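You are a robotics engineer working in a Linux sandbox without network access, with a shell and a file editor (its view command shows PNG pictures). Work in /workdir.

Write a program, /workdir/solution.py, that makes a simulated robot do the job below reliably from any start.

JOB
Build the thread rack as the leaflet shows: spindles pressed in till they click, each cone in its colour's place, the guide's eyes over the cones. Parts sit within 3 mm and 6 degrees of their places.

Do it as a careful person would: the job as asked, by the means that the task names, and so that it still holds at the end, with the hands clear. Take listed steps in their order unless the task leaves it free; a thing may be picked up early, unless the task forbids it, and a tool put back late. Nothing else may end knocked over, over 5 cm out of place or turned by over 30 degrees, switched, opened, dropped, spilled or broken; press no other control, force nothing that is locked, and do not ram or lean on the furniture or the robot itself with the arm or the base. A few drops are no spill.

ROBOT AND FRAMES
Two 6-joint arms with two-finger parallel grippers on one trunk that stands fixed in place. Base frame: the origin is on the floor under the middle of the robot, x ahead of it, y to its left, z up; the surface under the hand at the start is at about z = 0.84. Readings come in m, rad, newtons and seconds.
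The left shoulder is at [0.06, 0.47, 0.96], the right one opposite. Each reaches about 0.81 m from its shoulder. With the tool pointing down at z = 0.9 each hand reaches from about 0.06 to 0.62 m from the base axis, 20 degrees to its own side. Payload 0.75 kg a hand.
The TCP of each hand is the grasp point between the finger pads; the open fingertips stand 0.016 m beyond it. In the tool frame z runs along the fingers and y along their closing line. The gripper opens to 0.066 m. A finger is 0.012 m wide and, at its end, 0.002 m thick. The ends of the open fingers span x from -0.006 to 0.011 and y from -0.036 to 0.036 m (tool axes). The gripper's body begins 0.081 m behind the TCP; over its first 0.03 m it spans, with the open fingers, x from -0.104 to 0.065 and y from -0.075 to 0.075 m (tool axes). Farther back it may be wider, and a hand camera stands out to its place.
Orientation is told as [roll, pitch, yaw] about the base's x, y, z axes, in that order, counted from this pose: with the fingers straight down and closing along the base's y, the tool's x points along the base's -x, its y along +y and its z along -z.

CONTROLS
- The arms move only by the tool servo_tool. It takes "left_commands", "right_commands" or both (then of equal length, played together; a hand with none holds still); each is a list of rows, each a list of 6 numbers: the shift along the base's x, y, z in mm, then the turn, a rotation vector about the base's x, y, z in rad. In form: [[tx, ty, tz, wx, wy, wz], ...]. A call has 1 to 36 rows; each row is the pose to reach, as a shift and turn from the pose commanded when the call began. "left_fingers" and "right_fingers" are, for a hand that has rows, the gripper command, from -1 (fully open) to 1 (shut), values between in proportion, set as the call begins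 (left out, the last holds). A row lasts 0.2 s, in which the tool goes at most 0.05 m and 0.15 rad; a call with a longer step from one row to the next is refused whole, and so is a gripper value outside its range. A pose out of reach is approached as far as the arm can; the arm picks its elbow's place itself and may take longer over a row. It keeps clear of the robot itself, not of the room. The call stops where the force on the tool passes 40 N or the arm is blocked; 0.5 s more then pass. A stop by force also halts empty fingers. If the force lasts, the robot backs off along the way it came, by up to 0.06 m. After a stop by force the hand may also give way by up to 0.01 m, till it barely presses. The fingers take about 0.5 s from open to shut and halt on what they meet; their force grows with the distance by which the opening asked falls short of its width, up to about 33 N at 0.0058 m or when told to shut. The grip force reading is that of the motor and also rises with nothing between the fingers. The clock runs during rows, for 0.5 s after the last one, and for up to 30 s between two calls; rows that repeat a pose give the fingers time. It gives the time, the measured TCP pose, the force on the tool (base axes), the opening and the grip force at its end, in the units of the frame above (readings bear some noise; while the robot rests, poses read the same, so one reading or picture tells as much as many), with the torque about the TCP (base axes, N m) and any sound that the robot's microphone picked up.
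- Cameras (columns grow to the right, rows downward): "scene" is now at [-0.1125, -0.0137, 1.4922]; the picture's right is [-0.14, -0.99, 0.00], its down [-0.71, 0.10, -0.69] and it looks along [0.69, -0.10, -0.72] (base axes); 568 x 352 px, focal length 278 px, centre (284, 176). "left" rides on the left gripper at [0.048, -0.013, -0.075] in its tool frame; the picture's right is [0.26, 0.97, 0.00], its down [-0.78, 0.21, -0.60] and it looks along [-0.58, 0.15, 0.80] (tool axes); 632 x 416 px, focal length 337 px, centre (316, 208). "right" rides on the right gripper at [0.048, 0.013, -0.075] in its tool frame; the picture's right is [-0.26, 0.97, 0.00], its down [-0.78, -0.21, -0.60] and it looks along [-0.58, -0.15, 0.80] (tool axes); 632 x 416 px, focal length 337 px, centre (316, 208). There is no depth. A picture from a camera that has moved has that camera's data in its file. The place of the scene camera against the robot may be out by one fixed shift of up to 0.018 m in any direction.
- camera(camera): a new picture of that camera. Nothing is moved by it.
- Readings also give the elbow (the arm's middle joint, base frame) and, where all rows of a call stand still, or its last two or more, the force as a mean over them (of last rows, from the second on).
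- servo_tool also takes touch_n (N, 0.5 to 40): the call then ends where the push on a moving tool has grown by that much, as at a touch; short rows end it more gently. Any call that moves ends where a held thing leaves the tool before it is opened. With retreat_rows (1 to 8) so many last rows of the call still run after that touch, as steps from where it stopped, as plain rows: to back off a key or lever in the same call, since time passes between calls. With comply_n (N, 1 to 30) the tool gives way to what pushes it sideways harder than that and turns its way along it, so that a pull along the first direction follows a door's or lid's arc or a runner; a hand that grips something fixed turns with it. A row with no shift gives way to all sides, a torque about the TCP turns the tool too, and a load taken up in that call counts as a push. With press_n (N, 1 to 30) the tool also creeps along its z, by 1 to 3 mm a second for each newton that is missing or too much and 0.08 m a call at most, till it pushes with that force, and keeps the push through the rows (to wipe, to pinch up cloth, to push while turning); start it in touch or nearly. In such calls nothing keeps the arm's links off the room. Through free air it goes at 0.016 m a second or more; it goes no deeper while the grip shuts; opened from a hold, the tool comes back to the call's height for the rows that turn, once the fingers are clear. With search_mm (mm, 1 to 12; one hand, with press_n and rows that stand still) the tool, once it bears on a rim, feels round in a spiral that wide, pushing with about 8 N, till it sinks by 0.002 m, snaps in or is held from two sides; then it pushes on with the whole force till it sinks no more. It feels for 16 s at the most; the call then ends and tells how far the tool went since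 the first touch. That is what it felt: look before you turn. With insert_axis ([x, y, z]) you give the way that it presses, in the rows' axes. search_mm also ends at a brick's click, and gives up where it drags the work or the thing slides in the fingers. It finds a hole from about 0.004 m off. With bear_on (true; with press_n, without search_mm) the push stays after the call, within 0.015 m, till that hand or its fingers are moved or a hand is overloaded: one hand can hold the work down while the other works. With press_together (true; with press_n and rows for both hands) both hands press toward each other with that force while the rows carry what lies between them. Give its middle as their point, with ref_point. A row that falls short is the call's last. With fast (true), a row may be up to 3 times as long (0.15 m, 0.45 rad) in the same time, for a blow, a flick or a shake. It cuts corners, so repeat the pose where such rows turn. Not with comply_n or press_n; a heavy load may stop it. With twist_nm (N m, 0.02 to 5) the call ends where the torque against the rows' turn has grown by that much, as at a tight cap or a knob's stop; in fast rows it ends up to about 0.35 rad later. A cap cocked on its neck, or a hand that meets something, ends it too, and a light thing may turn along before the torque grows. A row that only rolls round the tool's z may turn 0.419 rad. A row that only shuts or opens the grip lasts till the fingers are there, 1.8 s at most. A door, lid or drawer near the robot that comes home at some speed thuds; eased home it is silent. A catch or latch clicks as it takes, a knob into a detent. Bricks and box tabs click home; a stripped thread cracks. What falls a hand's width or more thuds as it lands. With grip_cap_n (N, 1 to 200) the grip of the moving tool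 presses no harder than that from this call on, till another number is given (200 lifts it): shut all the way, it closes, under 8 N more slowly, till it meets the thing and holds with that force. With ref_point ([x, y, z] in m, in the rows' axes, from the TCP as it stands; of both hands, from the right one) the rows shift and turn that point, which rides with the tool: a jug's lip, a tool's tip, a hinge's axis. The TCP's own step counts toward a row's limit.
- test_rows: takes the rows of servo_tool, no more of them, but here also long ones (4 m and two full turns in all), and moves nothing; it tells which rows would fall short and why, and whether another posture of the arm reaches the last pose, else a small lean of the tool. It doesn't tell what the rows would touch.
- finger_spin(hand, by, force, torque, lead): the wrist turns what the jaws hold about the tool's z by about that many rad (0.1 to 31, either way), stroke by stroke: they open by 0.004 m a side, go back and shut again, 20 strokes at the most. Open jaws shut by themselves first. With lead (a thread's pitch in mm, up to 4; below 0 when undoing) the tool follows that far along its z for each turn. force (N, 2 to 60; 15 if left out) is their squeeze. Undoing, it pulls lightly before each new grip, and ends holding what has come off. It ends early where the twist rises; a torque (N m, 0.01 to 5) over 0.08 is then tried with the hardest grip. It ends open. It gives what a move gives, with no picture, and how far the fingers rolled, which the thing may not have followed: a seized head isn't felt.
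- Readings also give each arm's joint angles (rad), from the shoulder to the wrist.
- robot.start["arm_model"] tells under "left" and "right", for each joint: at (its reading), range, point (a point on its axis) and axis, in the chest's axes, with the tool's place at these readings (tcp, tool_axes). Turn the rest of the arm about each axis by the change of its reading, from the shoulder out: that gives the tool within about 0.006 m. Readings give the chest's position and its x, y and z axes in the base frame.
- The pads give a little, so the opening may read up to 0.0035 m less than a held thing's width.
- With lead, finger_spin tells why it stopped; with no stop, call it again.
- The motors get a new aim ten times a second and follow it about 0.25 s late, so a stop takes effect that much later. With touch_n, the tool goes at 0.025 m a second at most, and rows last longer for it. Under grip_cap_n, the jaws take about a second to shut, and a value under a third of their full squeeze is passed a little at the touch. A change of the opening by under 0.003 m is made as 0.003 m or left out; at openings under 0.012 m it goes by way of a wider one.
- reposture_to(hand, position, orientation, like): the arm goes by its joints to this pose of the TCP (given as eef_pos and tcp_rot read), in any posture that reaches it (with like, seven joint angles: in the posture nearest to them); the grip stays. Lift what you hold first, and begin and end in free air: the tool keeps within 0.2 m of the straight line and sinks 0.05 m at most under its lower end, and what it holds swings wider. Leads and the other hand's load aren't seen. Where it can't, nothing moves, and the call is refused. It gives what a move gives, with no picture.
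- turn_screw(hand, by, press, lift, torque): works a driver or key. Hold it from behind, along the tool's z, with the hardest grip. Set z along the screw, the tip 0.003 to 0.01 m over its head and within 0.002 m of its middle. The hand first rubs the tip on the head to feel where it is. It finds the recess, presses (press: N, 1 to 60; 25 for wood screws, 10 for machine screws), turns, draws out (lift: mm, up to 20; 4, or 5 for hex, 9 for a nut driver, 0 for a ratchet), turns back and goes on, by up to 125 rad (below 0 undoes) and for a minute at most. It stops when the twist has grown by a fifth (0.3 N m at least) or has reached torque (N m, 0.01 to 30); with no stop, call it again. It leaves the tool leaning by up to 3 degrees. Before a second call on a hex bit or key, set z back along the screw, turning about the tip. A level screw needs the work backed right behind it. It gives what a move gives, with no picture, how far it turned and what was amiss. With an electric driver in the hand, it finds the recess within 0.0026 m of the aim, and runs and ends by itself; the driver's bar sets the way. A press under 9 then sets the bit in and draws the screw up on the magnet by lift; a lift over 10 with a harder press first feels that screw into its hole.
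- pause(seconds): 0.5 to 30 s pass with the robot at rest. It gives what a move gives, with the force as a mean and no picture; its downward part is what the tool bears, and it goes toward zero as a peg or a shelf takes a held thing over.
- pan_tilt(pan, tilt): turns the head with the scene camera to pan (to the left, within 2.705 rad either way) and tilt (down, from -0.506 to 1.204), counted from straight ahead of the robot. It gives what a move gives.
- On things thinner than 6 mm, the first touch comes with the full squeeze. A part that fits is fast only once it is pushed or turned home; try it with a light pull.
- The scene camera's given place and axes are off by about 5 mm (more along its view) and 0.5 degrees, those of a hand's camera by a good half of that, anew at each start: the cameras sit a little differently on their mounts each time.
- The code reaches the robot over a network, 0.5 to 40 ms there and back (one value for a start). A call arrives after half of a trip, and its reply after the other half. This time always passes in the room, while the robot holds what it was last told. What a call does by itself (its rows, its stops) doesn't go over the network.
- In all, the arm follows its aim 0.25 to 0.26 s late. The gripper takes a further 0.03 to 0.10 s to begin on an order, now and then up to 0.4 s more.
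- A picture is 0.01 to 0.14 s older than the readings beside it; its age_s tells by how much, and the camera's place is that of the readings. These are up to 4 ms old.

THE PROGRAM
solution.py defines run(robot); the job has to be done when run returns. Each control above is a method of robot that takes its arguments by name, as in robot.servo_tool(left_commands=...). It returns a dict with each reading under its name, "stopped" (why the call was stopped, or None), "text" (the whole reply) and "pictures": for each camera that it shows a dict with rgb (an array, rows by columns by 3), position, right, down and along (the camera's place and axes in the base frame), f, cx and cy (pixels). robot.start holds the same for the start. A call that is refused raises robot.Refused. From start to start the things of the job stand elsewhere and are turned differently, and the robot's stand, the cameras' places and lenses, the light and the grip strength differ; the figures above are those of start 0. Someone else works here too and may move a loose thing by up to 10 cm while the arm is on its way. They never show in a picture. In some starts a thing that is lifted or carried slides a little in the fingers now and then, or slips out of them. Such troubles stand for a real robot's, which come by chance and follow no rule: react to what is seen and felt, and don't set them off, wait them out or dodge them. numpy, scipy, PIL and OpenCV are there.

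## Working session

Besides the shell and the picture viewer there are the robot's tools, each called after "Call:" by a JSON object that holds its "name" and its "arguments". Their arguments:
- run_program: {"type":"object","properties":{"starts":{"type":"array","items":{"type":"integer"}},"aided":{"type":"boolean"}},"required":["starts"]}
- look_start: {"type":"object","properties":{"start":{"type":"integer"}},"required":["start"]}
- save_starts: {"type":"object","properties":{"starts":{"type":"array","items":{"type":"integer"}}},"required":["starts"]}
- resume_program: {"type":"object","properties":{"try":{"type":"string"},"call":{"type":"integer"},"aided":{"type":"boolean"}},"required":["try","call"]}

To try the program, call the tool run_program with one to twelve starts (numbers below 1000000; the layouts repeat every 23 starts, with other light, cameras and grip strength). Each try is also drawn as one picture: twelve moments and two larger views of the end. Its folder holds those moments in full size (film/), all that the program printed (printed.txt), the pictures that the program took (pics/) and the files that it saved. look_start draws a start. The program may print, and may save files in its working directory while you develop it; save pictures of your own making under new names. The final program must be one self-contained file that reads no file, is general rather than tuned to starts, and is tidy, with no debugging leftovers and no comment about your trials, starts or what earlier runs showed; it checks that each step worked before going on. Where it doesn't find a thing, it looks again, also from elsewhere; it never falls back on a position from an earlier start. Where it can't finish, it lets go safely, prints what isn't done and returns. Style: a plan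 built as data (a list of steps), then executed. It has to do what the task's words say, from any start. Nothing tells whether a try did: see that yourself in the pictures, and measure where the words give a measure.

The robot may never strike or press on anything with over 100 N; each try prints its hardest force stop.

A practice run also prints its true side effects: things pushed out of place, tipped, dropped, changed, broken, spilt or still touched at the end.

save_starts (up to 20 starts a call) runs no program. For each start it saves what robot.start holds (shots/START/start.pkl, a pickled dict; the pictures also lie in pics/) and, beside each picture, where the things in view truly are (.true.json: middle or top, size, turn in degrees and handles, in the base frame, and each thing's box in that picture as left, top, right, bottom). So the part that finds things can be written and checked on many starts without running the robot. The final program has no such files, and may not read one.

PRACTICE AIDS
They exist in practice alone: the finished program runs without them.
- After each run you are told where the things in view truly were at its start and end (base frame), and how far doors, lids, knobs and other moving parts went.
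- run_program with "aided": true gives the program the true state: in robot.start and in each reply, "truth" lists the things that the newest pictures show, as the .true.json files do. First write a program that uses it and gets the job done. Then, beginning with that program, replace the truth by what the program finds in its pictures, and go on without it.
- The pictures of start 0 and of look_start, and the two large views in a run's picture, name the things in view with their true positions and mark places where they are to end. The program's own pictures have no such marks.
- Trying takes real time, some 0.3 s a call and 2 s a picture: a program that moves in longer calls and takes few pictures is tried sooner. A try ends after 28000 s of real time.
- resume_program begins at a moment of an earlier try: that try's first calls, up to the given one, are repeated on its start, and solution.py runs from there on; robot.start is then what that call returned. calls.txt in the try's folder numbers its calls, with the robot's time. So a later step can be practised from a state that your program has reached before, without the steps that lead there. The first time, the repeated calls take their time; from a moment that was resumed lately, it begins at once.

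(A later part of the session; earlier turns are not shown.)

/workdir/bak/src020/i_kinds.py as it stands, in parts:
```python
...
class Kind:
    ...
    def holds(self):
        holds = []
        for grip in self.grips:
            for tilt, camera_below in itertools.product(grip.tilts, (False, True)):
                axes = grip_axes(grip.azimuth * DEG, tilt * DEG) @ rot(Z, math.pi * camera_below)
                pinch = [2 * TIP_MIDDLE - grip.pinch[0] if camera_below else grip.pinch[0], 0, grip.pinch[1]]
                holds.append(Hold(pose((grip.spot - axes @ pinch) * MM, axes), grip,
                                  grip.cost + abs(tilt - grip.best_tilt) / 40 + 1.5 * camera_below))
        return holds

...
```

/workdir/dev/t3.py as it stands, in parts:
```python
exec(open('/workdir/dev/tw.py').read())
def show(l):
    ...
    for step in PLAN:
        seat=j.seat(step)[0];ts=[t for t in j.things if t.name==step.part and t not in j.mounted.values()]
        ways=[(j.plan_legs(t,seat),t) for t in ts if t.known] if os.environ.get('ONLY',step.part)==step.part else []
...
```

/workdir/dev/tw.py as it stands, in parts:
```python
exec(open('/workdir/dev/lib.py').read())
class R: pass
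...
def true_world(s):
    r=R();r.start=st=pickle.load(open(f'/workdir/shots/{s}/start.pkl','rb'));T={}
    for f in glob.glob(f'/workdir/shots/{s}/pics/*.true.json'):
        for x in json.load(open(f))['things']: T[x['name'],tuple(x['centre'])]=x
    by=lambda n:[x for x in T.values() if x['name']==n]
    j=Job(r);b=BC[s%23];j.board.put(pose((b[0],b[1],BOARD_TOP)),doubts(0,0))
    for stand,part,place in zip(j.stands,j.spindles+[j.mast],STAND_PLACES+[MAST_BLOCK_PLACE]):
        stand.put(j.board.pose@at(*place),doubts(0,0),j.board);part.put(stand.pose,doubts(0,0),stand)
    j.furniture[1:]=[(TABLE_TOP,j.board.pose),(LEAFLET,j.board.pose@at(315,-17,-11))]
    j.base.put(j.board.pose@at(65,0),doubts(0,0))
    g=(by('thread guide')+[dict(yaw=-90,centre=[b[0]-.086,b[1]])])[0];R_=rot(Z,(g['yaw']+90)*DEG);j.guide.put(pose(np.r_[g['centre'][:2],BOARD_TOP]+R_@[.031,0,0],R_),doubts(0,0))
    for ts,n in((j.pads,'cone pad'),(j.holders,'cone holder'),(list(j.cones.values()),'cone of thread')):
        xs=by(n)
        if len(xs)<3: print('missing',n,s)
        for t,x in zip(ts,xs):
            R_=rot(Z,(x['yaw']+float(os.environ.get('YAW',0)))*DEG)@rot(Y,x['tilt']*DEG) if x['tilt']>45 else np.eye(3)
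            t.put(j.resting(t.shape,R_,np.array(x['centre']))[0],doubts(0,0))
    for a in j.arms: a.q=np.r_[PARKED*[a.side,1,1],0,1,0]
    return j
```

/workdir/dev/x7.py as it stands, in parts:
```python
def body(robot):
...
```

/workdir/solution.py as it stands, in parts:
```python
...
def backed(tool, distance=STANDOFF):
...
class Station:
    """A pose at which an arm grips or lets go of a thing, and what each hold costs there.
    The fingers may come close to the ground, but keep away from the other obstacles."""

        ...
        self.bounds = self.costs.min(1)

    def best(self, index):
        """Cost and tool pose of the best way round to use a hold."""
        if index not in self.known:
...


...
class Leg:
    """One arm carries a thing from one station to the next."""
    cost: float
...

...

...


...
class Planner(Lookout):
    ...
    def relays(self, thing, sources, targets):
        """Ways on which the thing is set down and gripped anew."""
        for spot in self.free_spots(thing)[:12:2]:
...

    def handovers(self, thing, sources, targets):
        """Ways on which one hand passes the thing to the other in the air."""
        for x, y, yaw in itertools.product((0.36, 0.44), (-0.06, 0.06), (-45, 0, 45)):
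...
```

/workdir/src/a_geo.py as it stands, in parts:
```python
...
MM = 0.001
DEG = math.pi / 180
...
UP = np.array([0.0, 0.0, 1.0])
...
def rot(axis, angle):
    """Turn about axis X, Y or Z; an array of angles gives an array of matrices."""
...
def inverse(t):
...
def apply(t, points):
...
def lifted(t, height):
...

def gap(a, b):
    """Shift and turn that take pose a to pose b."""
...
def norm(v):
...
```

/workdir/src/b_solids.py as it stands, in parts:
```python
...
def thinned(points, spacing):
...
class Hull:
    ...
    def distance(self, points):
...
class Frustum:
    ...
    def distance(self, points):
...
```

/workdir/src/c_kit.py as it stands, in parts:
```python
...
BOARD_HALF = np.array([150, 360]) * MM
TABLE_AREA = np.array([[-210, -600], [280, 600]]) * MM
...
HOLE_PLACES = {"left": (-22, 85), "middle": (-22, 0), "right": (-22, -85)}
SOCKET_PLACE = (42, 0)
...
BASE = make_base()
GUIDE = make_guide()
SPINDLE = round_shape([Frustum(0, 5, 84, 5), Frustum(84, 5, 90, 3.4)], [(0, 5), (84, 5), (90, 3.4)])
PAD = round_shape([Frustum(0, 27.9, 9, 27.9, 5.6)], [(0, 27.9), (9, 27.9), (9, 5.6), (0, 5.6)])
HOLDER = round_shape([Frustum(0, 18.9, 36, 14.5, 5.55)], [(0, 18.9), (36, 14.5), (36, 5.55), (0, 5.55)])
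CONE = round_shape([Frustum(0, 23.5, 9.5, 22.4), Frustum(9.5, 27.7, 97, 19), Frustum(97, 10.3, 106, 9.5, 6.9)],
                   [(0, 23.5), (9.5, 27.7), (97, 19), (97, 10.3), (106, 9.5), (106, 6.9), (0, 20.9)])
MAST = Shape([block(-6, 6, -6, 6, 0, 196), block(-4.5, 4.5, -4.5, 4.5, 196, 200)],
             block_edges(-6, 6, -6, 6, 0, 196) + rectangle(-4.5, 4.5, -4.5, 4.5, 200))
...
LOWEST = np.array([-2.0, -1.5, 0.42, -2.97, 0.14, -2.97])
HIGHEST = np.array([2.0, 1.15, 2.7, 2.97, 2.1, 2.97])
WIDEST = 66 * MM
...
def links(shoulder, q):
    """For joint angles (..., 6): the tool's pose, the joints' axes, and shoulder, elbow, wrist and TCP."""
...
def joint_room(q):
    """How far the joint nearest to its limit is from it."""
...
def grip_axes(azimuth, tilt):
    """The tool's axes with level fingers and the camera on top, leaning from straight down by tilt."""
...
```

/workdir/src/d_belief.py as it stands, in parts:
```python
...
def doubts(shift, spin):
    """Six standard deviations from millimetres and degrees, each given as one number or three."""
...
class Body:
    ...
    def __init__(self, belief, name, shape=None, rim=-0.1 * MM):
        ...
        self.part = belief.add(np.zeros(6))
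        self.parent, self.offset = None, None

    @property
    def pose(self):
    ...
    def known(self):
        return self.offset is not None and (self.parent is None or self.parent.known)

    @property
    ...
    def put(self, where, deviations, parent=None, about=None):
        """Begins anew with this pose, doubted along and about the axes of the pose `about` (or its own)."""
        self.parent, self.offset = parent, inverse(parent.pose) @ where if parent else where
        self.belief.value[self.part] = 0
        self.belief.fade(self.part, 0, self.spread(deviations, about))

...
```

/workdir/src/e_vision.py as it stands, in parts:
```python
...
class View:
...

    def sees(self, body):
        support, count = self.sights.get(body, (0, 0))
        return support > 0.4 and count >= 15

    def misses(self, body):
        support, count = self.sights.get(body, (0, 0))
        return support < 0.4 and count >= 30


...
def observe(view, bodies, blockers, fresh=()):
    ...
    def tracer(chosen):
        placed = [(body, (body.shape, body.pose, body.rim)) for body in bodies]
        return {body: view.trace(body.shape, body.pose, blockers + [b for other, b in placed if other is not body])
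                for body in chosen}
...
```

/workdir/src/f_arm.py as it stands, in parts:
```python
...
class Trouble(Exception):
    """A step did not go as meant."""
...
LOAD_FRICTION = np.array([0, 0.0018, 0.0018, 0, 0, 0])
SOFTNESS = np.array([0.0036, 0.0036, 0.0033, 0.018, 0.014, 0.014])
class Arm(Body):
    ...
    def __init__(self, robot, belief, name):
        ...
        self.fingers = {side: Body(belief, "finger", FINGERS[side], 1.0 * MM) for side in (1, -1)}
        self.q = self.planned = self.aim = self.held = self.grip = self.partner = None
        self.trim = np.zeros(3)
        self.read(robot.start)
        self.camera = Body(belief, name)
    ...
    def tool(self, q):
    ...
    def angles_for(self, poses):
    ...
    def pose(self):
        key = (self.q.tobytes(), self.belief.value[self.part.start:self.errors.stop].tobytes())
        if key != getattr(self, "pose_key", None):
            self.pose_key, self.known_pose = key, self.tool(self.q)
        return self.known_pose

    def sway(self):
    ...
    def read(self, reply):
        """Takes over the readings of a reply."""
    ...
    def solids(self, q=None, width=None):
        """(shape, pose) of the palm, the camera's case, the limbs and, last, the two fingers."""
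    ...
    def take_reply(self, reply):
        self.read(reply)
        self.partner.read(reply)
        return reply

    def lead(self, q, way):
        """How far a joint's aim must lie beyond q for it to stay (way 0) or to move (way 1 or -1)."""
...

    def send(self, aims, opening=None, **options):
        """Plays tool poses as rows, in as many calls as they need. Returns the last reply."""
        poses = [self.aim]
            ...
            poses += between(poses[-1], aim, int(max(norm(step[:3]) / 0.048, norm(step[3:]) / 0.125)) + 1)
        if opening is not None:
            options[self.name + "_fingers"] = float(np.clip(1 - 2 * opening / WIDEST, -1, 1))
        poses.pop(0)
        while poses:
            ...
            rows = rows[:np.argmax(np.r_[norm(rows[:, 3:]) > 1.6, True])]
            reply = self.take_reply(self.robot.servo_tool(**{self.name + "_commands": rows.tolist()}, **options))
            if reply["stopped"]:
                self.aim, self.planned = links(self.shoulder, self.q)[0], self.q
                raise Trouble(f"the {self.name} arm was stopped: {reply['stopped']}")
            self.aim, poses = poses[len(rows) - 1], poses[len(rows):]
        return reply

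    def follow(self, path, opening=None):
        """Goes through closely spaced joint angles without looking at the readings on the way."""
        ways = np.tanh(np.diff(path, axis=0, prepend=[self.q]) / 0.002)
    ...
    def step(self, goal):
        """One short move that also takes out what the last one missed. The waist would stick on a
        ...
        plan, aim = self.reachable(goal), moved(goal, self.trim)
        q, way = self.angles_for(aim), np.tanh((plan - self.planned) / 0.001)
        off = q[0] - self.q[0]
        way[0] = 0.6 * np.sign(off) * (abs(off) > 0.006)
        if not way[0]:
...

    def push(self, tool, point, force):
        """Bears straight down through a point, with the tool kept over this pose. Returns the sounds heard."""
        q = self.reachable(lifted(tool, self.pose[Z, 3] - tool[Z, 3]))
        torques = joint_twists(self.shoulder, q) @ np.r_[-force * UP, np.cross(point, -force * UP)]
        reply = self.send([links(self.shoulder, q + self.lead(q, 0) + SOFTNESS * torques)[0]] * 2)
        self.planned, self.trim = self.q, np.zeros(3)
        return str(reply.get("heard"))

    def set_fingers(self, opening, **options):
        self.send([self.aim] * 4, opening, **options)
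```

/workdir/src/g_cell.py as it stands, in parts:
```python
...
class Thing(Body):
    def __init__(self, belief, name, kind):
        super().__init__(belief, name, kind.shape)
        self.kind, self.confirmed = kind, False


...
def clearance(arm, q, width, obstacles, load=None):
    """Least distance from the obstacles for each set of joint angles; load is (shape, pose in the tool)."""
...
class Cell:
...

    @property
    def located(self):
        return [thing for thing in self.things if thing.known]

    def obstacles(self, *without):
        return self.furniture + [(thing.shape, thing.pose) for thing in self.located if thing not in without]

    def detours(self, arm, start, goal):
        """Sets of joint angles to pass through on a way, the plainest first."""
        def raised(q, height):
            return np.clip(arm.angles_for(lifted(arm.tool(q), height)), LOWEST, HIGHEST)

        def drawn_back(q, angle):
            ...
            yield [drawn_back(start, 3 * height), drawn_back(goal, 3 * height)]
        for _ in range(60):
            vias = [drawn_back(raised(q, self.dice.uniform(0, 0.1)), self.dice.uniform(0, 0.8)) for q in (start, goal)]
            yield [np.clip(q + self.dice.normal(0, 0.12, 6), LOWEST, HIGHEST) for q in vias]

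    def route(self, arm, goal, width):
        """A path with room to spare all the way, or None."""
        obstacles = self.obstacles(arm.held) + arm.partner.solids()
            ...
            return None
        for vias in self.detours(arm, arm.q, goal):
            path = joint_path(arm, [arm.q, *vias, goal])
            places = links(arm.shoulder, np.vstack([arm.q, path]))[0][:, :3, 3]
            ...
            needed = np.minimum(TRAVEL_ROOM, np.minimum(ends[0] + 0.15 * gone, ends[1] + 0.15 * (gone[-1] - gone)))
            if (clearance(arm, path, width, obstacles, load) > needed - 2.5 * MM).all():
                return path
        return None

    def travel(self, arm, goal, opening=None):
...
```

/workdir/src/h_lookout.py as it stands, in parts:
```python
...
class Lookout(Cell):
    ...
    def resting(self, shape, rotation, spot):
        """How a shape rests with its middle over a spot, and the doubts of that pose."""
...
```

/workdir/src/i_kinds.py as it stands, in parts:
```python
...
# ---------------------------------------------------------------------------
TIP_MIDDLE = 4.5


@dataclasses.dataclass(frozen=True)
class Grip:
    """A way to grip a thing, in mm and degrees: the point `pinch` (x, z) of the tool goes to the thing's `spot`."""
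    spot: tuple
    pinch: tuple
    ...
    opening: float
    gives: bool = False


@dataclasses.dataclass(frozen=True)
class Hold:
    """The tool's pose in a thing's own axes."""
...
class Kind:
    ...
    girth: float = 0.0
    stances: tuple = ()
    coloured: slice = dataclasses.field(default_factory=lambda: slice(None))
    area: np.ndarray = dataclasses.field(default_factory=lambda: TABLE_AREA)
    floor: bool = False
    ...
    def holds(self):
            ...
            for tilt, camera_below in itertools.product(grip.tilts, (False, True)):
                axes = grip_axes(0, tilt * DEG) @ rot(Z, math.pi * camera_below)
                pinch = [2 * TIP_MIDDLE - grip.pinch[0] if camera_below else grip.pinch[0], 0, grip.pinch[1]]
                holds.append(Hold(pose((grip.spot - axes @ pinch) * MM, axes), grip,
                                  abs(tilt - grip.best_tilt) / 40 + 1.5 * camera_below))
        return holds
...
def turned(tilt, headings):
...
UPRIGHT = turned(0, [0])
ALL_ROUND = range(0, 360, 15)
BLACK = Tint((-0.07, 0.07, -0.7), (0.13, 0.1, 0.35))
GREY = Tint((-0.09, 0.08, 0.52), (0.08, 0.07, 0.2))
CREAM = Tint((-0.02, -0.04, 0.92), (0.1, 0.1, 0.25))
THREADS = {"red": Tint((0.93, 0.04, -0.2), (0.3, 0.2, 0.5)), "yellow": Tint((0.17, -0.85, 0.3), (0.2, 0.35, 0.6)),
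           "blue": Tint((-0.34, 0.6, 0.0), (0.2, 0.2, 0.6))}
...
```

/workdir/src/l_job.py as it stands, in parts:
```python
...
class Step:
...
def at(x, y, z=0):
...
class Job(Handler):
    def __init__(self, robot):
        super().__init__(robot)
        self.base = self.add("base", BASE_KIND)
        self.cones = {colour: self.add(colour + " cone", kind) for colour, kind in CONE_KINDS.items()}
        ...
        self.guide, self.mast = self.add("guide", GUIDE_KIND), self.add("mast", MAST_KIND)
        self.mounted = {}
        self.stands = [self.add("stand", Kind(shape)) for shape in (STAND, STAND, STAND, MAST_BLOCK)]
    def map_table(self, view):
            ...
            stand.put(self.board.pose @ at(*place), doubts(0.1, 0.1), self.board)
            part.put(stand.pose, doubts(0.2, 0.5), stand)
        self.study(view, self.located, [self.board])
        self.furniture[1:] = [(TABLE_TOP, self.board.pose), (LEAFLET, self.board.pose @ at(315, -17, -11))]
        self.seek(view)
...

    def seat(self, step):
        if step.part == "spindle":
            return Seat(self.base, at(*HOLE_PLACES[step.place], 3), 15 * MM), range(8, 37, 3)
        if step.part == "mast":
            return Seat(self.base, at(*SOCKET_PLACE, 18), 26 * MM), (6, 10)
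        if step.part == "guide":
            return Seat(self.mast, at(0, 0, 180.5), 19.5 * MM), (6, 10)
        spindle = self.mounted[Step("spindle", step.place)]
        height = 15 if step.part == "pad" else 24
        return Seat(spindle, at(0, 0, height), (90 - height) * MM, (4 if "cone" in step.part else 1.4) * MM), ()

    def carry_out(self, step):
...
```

```bash
cd /workdir && cp -r src bak/src024 && python3 - <<'E'
def sub(p,a,b):
    s=open(p).read();assert a in s,(p,a);open(p,'w').write(s.replace(a,b))
# belief
sub('src/d_belief.py','''        self.parent, self.offset = None, None

''','''        self.parent, self.offset, self.missing = None, None, False

''')
sub('src/d_belief.py','''        return self.offset is not None and (self.parent is None or self.parent.known)
''','''        return self.offset is not None and not self.missing and (self.parent is None or self.parent.known)
''')
sub('src/d_belief.py','''        self.belief.value[self.part] = 0
''','''        self.belief.value[self.part], self.missing = 0, False
''')
# arm
p='src/f_arm.py'
sub(p,'''        self.q = self.planned = self.aim = self.held = self.grip = self.partner = None
        self.trim = np.zeros(3)
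''','''        self.q = self.planned = self.aim = self.held = self.grip = self.partner = self.way_out = None
        self.trim, self.heard, self.pose_key, self.last_pose = np.zeros(3), "", None, None
''')
sub(p,'''        if key != getattr(self, "pose_key", None):
            self.pose_key, self.known_pose = key, self.tool(self.q)
        return self.known_pose
''','''        if key != self.pose_key:
            self.pose_key, self.last_pose = key, self.tool(self.q)
        return self.last_pose
''')
sub(p,'''        self.partner.read(reply)
        return reply
''','''        self.partner.read(reply)
        self.heard += str(reply.get("heard") or "")
        return reply
''')
sub(p,'''as they need. Returns the last reply."""''','''as they need."""''')
sub(p,'''                raise Trouble(f"the {self.name} arm was stopped: {reply['stopped']}")
            self.aim, poses = poses[len(rows) - 1], poses[len(rows):]
        return reply
''','''                raise Trouble(f"the {self.name} arm was stopped: {reply['stopped']}")
            if "out of reach" in reply["text"]:
                self.aim, self.planned = links(self.shoulder, self.q + self.lead(self.q, 0))[0], self.q
                raise Trouble(f"the {self.name} arm fell short")
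            self.aim, poses = poses[len(rows) - 1], poses[len(rows):]
''')
sub(p,'''        q, way = self.angles_for(aim), np.tanh((plan - self.planned) / 0.001)
        off = q[0] - self.q[0]
''','''        q, behind = self.angles_for(aim), (plan - self.q) * (LOAD_FRICTION > 0)
        way = np.tanh((plan - self.planned) / 0.001 + (behind - np.clip(behind, -0.003, 0.003)) / 0.003)
        off = q[0] - self.q[0]
''')
sub(p,'''    def push(self, tool, point, force):
        """Bears straight down through a point, with the tool kept over this pose. Returns the sounds heard."""
''','''    def settle(self, goal, play):
        """Takes out what is left of a miss; play is what may stay of it, along x, y and z."""
        for _ in range(3):
            if norm((goal[:3, 3] - self.pose[:3, 3]) / play) > 1:
                self.step(goal)

    def push(self, tool, point, force):
        """Bears straight down through a point, with the tool kept over this pose."""
''')
sub(p,'''        reply = self.send([links(self.shoulder, q + self.lead(q, 0) + SOFTNESS * torques)[0]] * 2)
        self.planned, self.trim = self.q, np.zeros(3)
        return str(reply.get("heard"))

    def set_fingers(self, opening, **options):
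        self.send([self.aim] * 4, opening, **options)''','''        self.send([links(self.shoulder, q + self.lead(q, 0) + SOFTNESS * torques)[0]] * 2)
        self.planned, self.trim = self.q, np.zeros(3)

    def set_fingers(self, opening):
        self.send([self.aim] * 4, opening)

    @property
    def clicked(self):
        return self.heard.rfind("snap") > self.heard.rfind("pop")''')
sub(p,"def send(self, aims, opening=None, **options):","def send(self, aims, opening=None):")
sub(p,'''        if opening is not None:
            options[self.name + "_fingers"] = float(np.clip(1 - 2 * opening / WIDEST, -1, 1))
''','''        fingers = {} if opening is None else {self.name + "_fingers": float(np.clip(1 - 2 * opening / WIDEST, -1, 1))}
''')
sub(p,"rows.tolist()}, **options))","rows.tolist()}, **fingers))")
# vision
p='src/e_vision.py'
sub(p,'''    def sees(self, body):
        support, count = self.sights.get(body, (0, 0))
        return support > 0.4 and count >= 15

    def misses(self, body):
        support, count = self.sights.get(body, (0, 0))
        return support < 0.4 and count >= 30
''','''    def sees(self, body, needed=0.4):
        support, count = self.sights.get(body, (0, 0))
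        return support > needed and count >= 15

    def misses(self, body, needed=0.4):
        support, count = self.sights.get(body, (0, 0))
        return support <= needed and count >= 30
''')
sub(p,'''        placed = [(body, (body.shape, body.pose, body.rim)) for body in bodies]
''','''        placed = [(body, (body.shape, body.pose, body.rim)) for body in bodies if body.known]
''')
# cell
p='src/g_cell.py'
sub(p,'''    def __init__(self, belief, name, kind):
        super().__init__(belief, name, kind.shape)
        self.kind, self.confirmed = kind, False
''','''    """A thing on the table; depth is how far it must rise to come free of its parent."""

    def __init__(self, belief, name, kind):
        super().__init__(belief, name, kind.shape)
        self.kind, self.depth, self.mounted = kind, 0.0, False
''')
sub(p,'''    def obstacles(self, *without):
        return self.furniture + [(thing.shape, thing.pose) for thing in self.located if thing not in without]
''','''    @property
    def placed(self):
        """The located things, and the missing ones at their likeliest places."""
        return [thing for thing in self.things if thing.offset is not None]

    def obstacles(self, *without):
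        return self.furniture + [(thing.shape, thing.pose) for thing in self.placed if thing not in without]
''')
sub(p,'''        for _ in range(60):
            vias = [drawn_back(raised(q, self.dice.uniform(0, 0.1)), self.dice.uniform(0, 0.8)) for q in (start, goal)]
            yield [np.clip(q + self.dice.normal(0, 0.12, 6), LOWEST, HIGHEST) for q in vias]
''','''        for _ in range(60):
            vias = [drawn_back(raised(q, self.dice.uniform(0, 0.1)), self.dice.uniform(0, 0.8)) for q in (start, goal)]
            vias = [np.clip(q + self.dice.normal(0, 0.12, 6), LOWEST, HIGHEST) for q in vias]
            yield [nudged(start), *vias, nudged(goal)]
''')
sub(p,'''        def raised(q, height):
            return np.clip(arm.angles_for(lifted(arm.tool(q), height)), LOWEST, HIGHEST)
''','''        def raised(q, height, back=0.0):
            return np.clip(arm.angles_for(lifted(backed(arm.tool(q), back), height)), LOWEST, HIGHEST)

        def nudged(q):
            return raised(q, *self.dice.uniform(0, 0.05, 2) * self.dice.integers(0, 2, 2))
''')
sub(p,'''        """A path with room to spare all the way, or None."""''','''        """A path with room to spare all the way, failing that the roomiest one that is free, or None."""''')
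sub(p,'''        for vias in self.detours(arm, arm.q, goal):
''','''        best, most = None, 0.0
        for vias in self.detours(arm, arm.q, goal):
''')
sub(p,'''            if (clearance(arm, path, width, obstacles, load) > needed - 2.5 * MM).all():
                return path
        return None
''','''            room = clearance(arm, path, width, obstacles, load) + 2.5 * MM
            if (room > needed).all():
                return path
            spare = np.min((room - np.minimum(needed, 9 * MM))[room <= needed])
            if spare > most:
                best, most = path, spare
        return best
''')
sub('src/a_geo.py','''def gap(a, b):''','''def backed(tool, distance):
    return tool @ pose((0, 0, -distance))


def gap(a, b):''')
# kinds
p='src/i_kinds.py'
sub(p,'''    """A way to grip a thing, in mm and degrees: the point `pinch` (x, z) of the tool goes to the thing's `spot`."""''',
'''    """A way to grip a thing, in mm and degrees: the point `pinch` (x, z) of the tool goes to the thing's `spot`.
    A grip that `gives` serves to pass the thing to the other hand."""''')
sub(p,'''    gives: bool = False
''','''    gives: bool = False
    azimuth: float = 0
    cost: float = 0
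''')
sub(p,"grip_axes(0, tilt * DEG)","grip_axes(grip.azimuth * DEG, tilt * DEG)")
sub(p,"abs(tilt - grip.best_tilt) / 40 + 1.5 * camera_below))","grip.cost + abs(tilt - grip.best_tilt) / 40 + 1.5 * camera_below))")
sub(p,"TIP_MIDDLE = 4.5\n","TIP_MIDDLE = 4.5\nLOWER_TIP, UPPER_TIP = (-0.5, 15.4), (9.5, 16.3)\n")
sub(p,'''    stances: tuple = ()
''','''    stances: tuple = ()
    rests: tuple = ()
''')
s=open(p).read();s=s[:s.index('BASE_KIND')]+'''BASE_KIND = Kind(BASE, (), 1, CREAM, 0.11, turned(0, range(-48, 49, 6)), coloured=slice(1),
                 area=np.outer([-0.9, 0.9], BOARD_HALF), floor=True)
SPINDLE_KIND = Kind(SPINDLE, (Grip((0, 0, 36), (3.5, 5), range(25, 86, 5), 45, 10, 32),
                              Grip((0, 0, 72), (3.5, 5), range(25, 86, 5), 45, 10, 32, cost=2),
                              Grip((3.5, 0, 38), UPPER_TIP, range(40, 86, 5), 60, 10, 28, cost=2)),
                    rests=turned(90, range(0, 360, 90)))
PAD_KIND = Kind(PAD, (Grip((0, 0, 5.5), (1.5, 12), range(0, 61, 5), 25, 55.8, 66),), 36, GREY, 0.05, UPRIGHT, UPRIGHT)
HOLDER_KIND = Kind(HOLDER, (Grip((0, 0, 21), (3, 9), range(0, 91, 6), 30, 33, 56),), 36, BLACK, 0.034,
                   UPRIGHT + turned(97, ALL_ROUND), UPRIGHT)
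CONE_KINDS = {colour: Kind(CONE, (Grip((0, 0, 62), (3.5, 6), range(30, 91, 5), 50, 45, 66),), 36, tint, 0.045,
                           UPRIGHT + turned(95.7, ALL_ROUND), UPRIGHT, slice(1, 2)) for colour, tint in THREADS.items()}
MAST_KIND = Kind(MAST, tuple(Grip((x, 0, z), pinch, range(45, 96, 5), 70, 12, 34, gives=z < 150, cost=cost)
                             for z in (185, 170, 105, 90) for x, pinch, cost in ((0, (3.5, 4), 0), (4.5, UPPER_TIP, 1))),
                 4, rests=turned(90, range(0, 360, 90)))
GUIDE_KIND = Kind(GUIDE, (Grip((2, 0, 13.5), LOWER_TIP, range(20, 56, 5), 45, 21.4, 40),
                          Grip((3, 0, 16.5), LOWER_TIP, range(60, 96, 5), 70, 21.4, 40),
                          Grip((0, 45, 2.5), LOWER_TIP, range(5, 46, 10), 25, 9, 30, gives=True, azimuth=-90),
                          Grip((0, -45, 2.5), LOWER_TIP, range(5, 46, 10), 25, 9, 30, gives=True, azimuth=90)),
                  1, BLACK, 0.018, turned(0, range(-90, 91, 6)), turned(0, (-30, 0, 30)), slice(2))
''';open(p,'w').write(s)
E
cat > src/j_planner.py <<'E'
# ---------------------------------------------------------------------------
# Choosing arms and grips that take a thing from where it is to its seat
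# ---------------------------------------------------------------------------
STANDOFF = 55 * MM
HOVER = 20 * MM
DETOUR_COST = 5.0
FAILURE_COST = 2.5


@dataclasses.dataclass(frozen=True)
class Seat:
    """A thing's place in the axes of its host, how far it slides down to it, how well it must be aimed,
    and the forces to press it home with."""
    host: Thing
    offset: np.ndarray
    depth: float
    play: float
    forces: tuple = ()
    clicks: bool = False

    @property
    def pose(self):
        return self.host.pose @ self.offset


class Station:
    """A pose at which an arm grips or lets go of a thing, and what each hold costs there.
    The fingers may come close to the ground, but keep away from the other obstacles."""

    def __init__(self, arm, kind, holds, where, rise, ground, others, failures):
        self.arm, self.holds, self.where, self.rise, self.others, self.known = arm, holds, where, rise, others, {}
        self.ground, self.slack = ground + [(kind.shape, where)], 1.0 if len(holds) == 1 else 0.0
        self.tools = tools = where @ kind.turns @ np.array([hold.pose for hold in holds])[:, None]
        self.q = q = arm.angles_for([tools, backed(tools, STANDOFF / 2.5), backed(tools, STANDOFF),
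                                     pose(UP * rise) @ tools])
        room, sweep = joint_room(q).min(0), np.abs(q - q[0]).max((0, -1))
        self.costs = (6 * np.maximum(0.3 - room, 0) + 4 * np.abs(tools[..., Z, Y]) + sweep
                      + 0.25 * np.abs(q[0, ..., 3]) + 0.1 * np.abs(q[0, ..., 5]))
        for failed in failures:
            self.costs += FAILURE_COST * (norm(q[0] - failed) < 0.4)
        self.costs[(room < 0.05 - 0.06 * self.slack) | (sweep > 1.1 + 0.2 * self.slack)] = np.inf
        self.bounds = self.costs.min(1)

    def best(self, index):
        """Cost and tool pose of the best way round to use a hold."""
        if index not in self.known:
            usable = np.argsort(self.costs[index])[:max(1, np.isfinite(self.costs[index]).sum())]
            q, opening = self.q[:, index, usable], self.holds[index].grip.opening * MM
            low = clearance(self.arm, q[:3].reshape(-1, 6), opening, self.ground).reshape(3, -1).min(0)
            room = clearance(self.arm, q.reshape(-1, 6), opening, self.others).reshape(4, -1).min(0)
            costs = self.costs[index, usable] + 200 * np.maximum(15 * MM - room, 0)
            costs += (1 - self.slack) * 500 * np.maximum(1 * MM - low, 0)
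            costs[(low < -(1 + 4 * self.slack) * MM) | (room < (2 - 3 * self.slack) * MM)] = np.inf
            self.known[index] = costs.min(), self.tools[index, usable[costs.argmin()]]
        return self.known[index]


class InHand:
    """Stands for the station at which a thing was gripped, once it is in the hand."""
    bounds = np.zeros(1)

    def __init__(self, arm):
        self.arm, self.holds = arm, [Hold(inverse(arm.held.pose) @ arm.pose, arm.grip, 0.0)]

    def best(self, _):
        return 0.0, self.arm.pose


@dataclasses.dataclass
class Leg:
    """One arm carries a thing from one station to the next."""
    cost: float
    source: Station
    target: Station
    index: int

    @property
    def arm(self):
        return self.source.arm

    @property
    def hold(self):
        return self.source.holds[self.index]

    @property
    def end(self):
        """The thing's pose at the target, turned as the hand will have it."""
        return self.target.best(self.index)[1] @ inverse(self.hold.pose)


def cheapest_leg(source, target, giving=(False,)):
    own = np.array([hold.cost if hold.grip.gives in giving else np.inf for hold in source.holds])
    bounds, best = own + source.bounds + target.bounds, Leg(np.inf, source, target, 0)
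    for index in np.argsort(bounds):
        if bounds[index] >= best.cost:
            break
        cost = own[index] + source.best(index)[0]
        if cost < best.cost and cost + target.best(index)[0] < best.cost:
            best = Leg(cost + target.best(index)[0], source, target, index)
    return best


def cost_of(legs):
    return sum(leg.cost for leg in legs) + DETOUR_COST * (len(legs) - 1)


def cheapest(legs):
    return min(legs, key=lambda leg: leg.cost)


class Planner(Lookout):
    def __init__(self, robot):
        super().__init__(robot)
        self.failures = {arm: [] for arm in self.arms}

    def station(self, arm, thing, where, rise, holds=None, extra=(), without=None):
        floors = [other for other in self.placed if other.kind.floor or other is thing.parent]
        ground = self.furniture[:2] + [(floor.shape, floor.pose) for floor in floors]
        others = self.obstacles(thing, without, *floors)[2:] + list(extra)
        return Station(arm, thing.kind, holds or thing.kind.holds, where, rise, ground, others, self.failures[arm])

    def sources(self, thing, without=None):
        """Where each arm would get a thing from."""
        if thing.parent in self.arms:
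            return [InHand(thing.parent)]
        rise = HOVER + (thing.depth if thing.parent else 10 * MM)
        return [self.station(arm, thing, thing.pose, rise, without=without) for arm in self.arms]

    def leg_to(self, thing, sources, where, rise, giving=(False,)):
        return cheapest(cheapest_leg(source, self.station(source.arm, thing, where, rise, source.holds), giving)
                        for source in sources)

    def free_spots(self, thing, shunned=None):
        """Poses in which a thing could rest with room round it, those best in reach first."""
        grid = np.array(list(itertools.product(np.arange(-0.125, 0.12, 0.03), np.arange(-0.51, 0.52, 0.03), [0])))
        spots, found = apply(self.board.pose, grid), []
        for rotation in thing.kind.rests:
            skin = (thinned(thing.shape.skin, 15 * MM) - thing.shape.middle) @ rotation.T
            points = (spots[:, None] + skin - UP * skin[:, Z].min()).reshape(-1, 3)
            room = np.min([other.shape.distance(apply(inverse(other.pose), points)).reshape(len(spots), -1).min(1)
                           for other in self.placed if other not in (thing, self.board)], axis=0)
            on_mat = (np.abs(grid[:, None, :2] + skin[:, :2]) < BOARD_HALF).all(2)
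            usable = (room > 10 * MM) & (on_mat.all(1) | ~on_mat.any(1) & (np.abs(grid[:, Y]) > 0.43))
            usable &= (grid[:, X] + skin[:, X].min() > TABLE_AREA[0, X] + 0.02)
            reach = np.array([norm(spots[:, :2] - arm.shoulder[:2]) for arm in self.arms])
            costs = reach.max(0) + 3 * np.maximum(30 * MM - room, 0)
            if shunned is not None:
                costs += 3 * np.maximum(0.2 - norm(spots - shunned), 0)
            found += [(costs[i], spots[i], rotation) for i in np.flatnonzero(usable)]
        found.sort(key=lambda entry: entry[0])
        return [self.resting(thing.shape, rotation, spot)[0] for _, spot, rotation in found[:400]]

    def relays(self, thing, sources, targets, shunned=None):
        """Ways on which the thing is set down and gripped anew."""
        spots, count = self.free_spots(thing, shunned), 0
        for spot in [spots[i * i // 2] for i in range(1, 28) if i * i // 2 < len(spots)]:
            first = self.leg_to(thing, sources, spot, HOVER, (False, True))
            if first.cost < np.inf:
                middles = [self.station(arm, thing, spot, HOVER) for arm in self.arms]
                legs = [first, cheapest(map(cheapest_leg, middles, targets))]
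                if thing.kind.grips[-1].gives and legs[1].cost > DETOUR_COST + 2:
                    legs = min([legs] + [[first] + way for way in self.handovers(thing, middles, targets)], key=cost_of)
                yield legs
                count += cost_of(legs) < np.inf
                if count == 5:
                    return

    def handovers(self, thing, sources, targets):
        """Ways on which one hand passes the thing to the other in the air."""
        sources = [source for source in sources
                   if any(hold.grip.gives and source.bounds[i] < np.inf for i, hold in enumerate(source.holds))]
        for source, x, y, yaw in itertools.product(sources, (0.38, 0.46), (-0.06, 0.06), (-45, 0, 45)):
            meeting = pose((x, y, 1.06 - thing.shape.height / 2.5), rot(Z, yaw * DEG))
            first = self.leg_to(thing, [source], meeting, 0, (True,))
            if first.cost < np.inf:
                q = first.arm.angles_for(first.target.best(first.index)[1])
                yield [first, self.takeover(thing, first.arm, q, first.end, targets)]

    def takeover(self, thing, giver, q, where, targets):
        """The leg of the hand that takes a thing over from a giver whose joints stand at q."""
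        taken = self.station(giver.partner, thing, where, 0, extra=giver.solids(q, 34 * MM))
        return cheapest_leg(taken, targets[self.arms.index(giver.partner)])

    def targets(self, thing, seat):
        return [self.station(arm, thing, seat.pose, seat.depth + HOVER) for arm in self.arms]

    def plan_legs(self, thing, seat, without=None):
        """The cheapest way to take a thing to its seat, if need be as though another thing were not there."""
        sources = self.sources(thing, without)
        ways = [[self.leg_to(thing, sources, seat.pose, seat.depth + HOVER)]]
        for detours in (self.handovers, self.relays):
            if min(map(cost_of, ways)) > DETOUR_COST + (2 if len(ways) == 1 else 12):
                ways += detours(thing, sources, self.targets(thing, seat))
        return min(ways, key=cost_of)
E
python3 - <<'E'
import os;os.chdir('/workdir')
def sub(p,a,b):
    s=open(p).read();assert a in s,(p,a);open(p,'w').write(s.replace(a,b))
p='src/l_job.py'
s=open(p).read();i=s.index('    def seat(self');s=s[:i]+'''    def seat(self, step):
        if step.part == "spindle":
            return Seat(self.base, at(*HOLE_PLACES[step.place], 3), 15 * MM, 1 * MM, tuple(range(8, 37, 3)), True)
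        if step.part == "mast":
            return Seat(self.base, at(*SOCKET_PLACE, 18), 26 * MM, 1.2 * MM, (6, 10))
        if step.part == "guide":
            return Seat(self.mast, at(0, 0, 180.5), 19.5 * MM, 1.5 * MM, (6, 10))
        height = 15 if step.part == "pad" else 24
        return Seat(self.done[Step("spindle", step.place)], at(0, 0, height), (90 - height) * MM,
                    (3 if "cone" in step.part else 1.5) * MM)
''';s=s.replace('self.mounted = {}','self.done = {}').replace("            part.put(stand.pose, doubts(0.2, 0.5), stand)\n","            part.put(stand.pose, doubts(0.2, 0.5), stand)\n            part.depth = stand.shape.height\n");open(p,'w').write(s)
sub('dev/tw.py',"part.put(stand.pose,doubts(0,0),stand)","part.put(stand.pose,doubts(0,0),stand);part.depth=stand.shape.height")
sub('dev/t3.py',"j.seat(step)[0]","j.seat(step)")
s=open('dev/t3.py').read().replace('j.mounted','j.done');open('dev/t3.py','w').write(s)
E
ONLY=guide python3 dev/t3.py 0 1 13 12 2 3 4; ONLY=mast python3 dev/t3.py 0 1 13 12 2 3 4
```

```text
0 [46. -9.] 0s gui:R50/13(1.5)
1 [46. -4.] 0s gui:R65/16(4.3)*
13 [ 46. -14.] 0s gui:R45/13(1.3)
12 [ 46. -19.] 0s gui:R45/13(1.4)
2 [ 51. -14.] 0s gui:R50/13(1.6)
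3 [51. -4.] 3s gui:R45/13(1.0)+L35/2(1.8)+R80/16(4.0)
4 [51.  1.] 0s gui:R35/2(1.2)+L90/16(5.2)
0 [46. -9.] 2s mas:L70/90(1.1)+R70/170(1.2)
1 [46. -4.] 0s mas:L95/185(5.2)
13 [ 46. -14.] 2s mas:L70/90(1.1)+R70/170(1.2)
12 [ 46. -19.] 2s mas:L70/90(1.2)+R70/170(1.2)
2 [ 51. -14.] 2s mas:L70/90(1.1)+R70/185(1.3)
3 [51. -4.] 1s mas:L70/90(1.1)+R80/185(1.7)
4 [51.  1.] 0s mas:L85/170(3.1)
```

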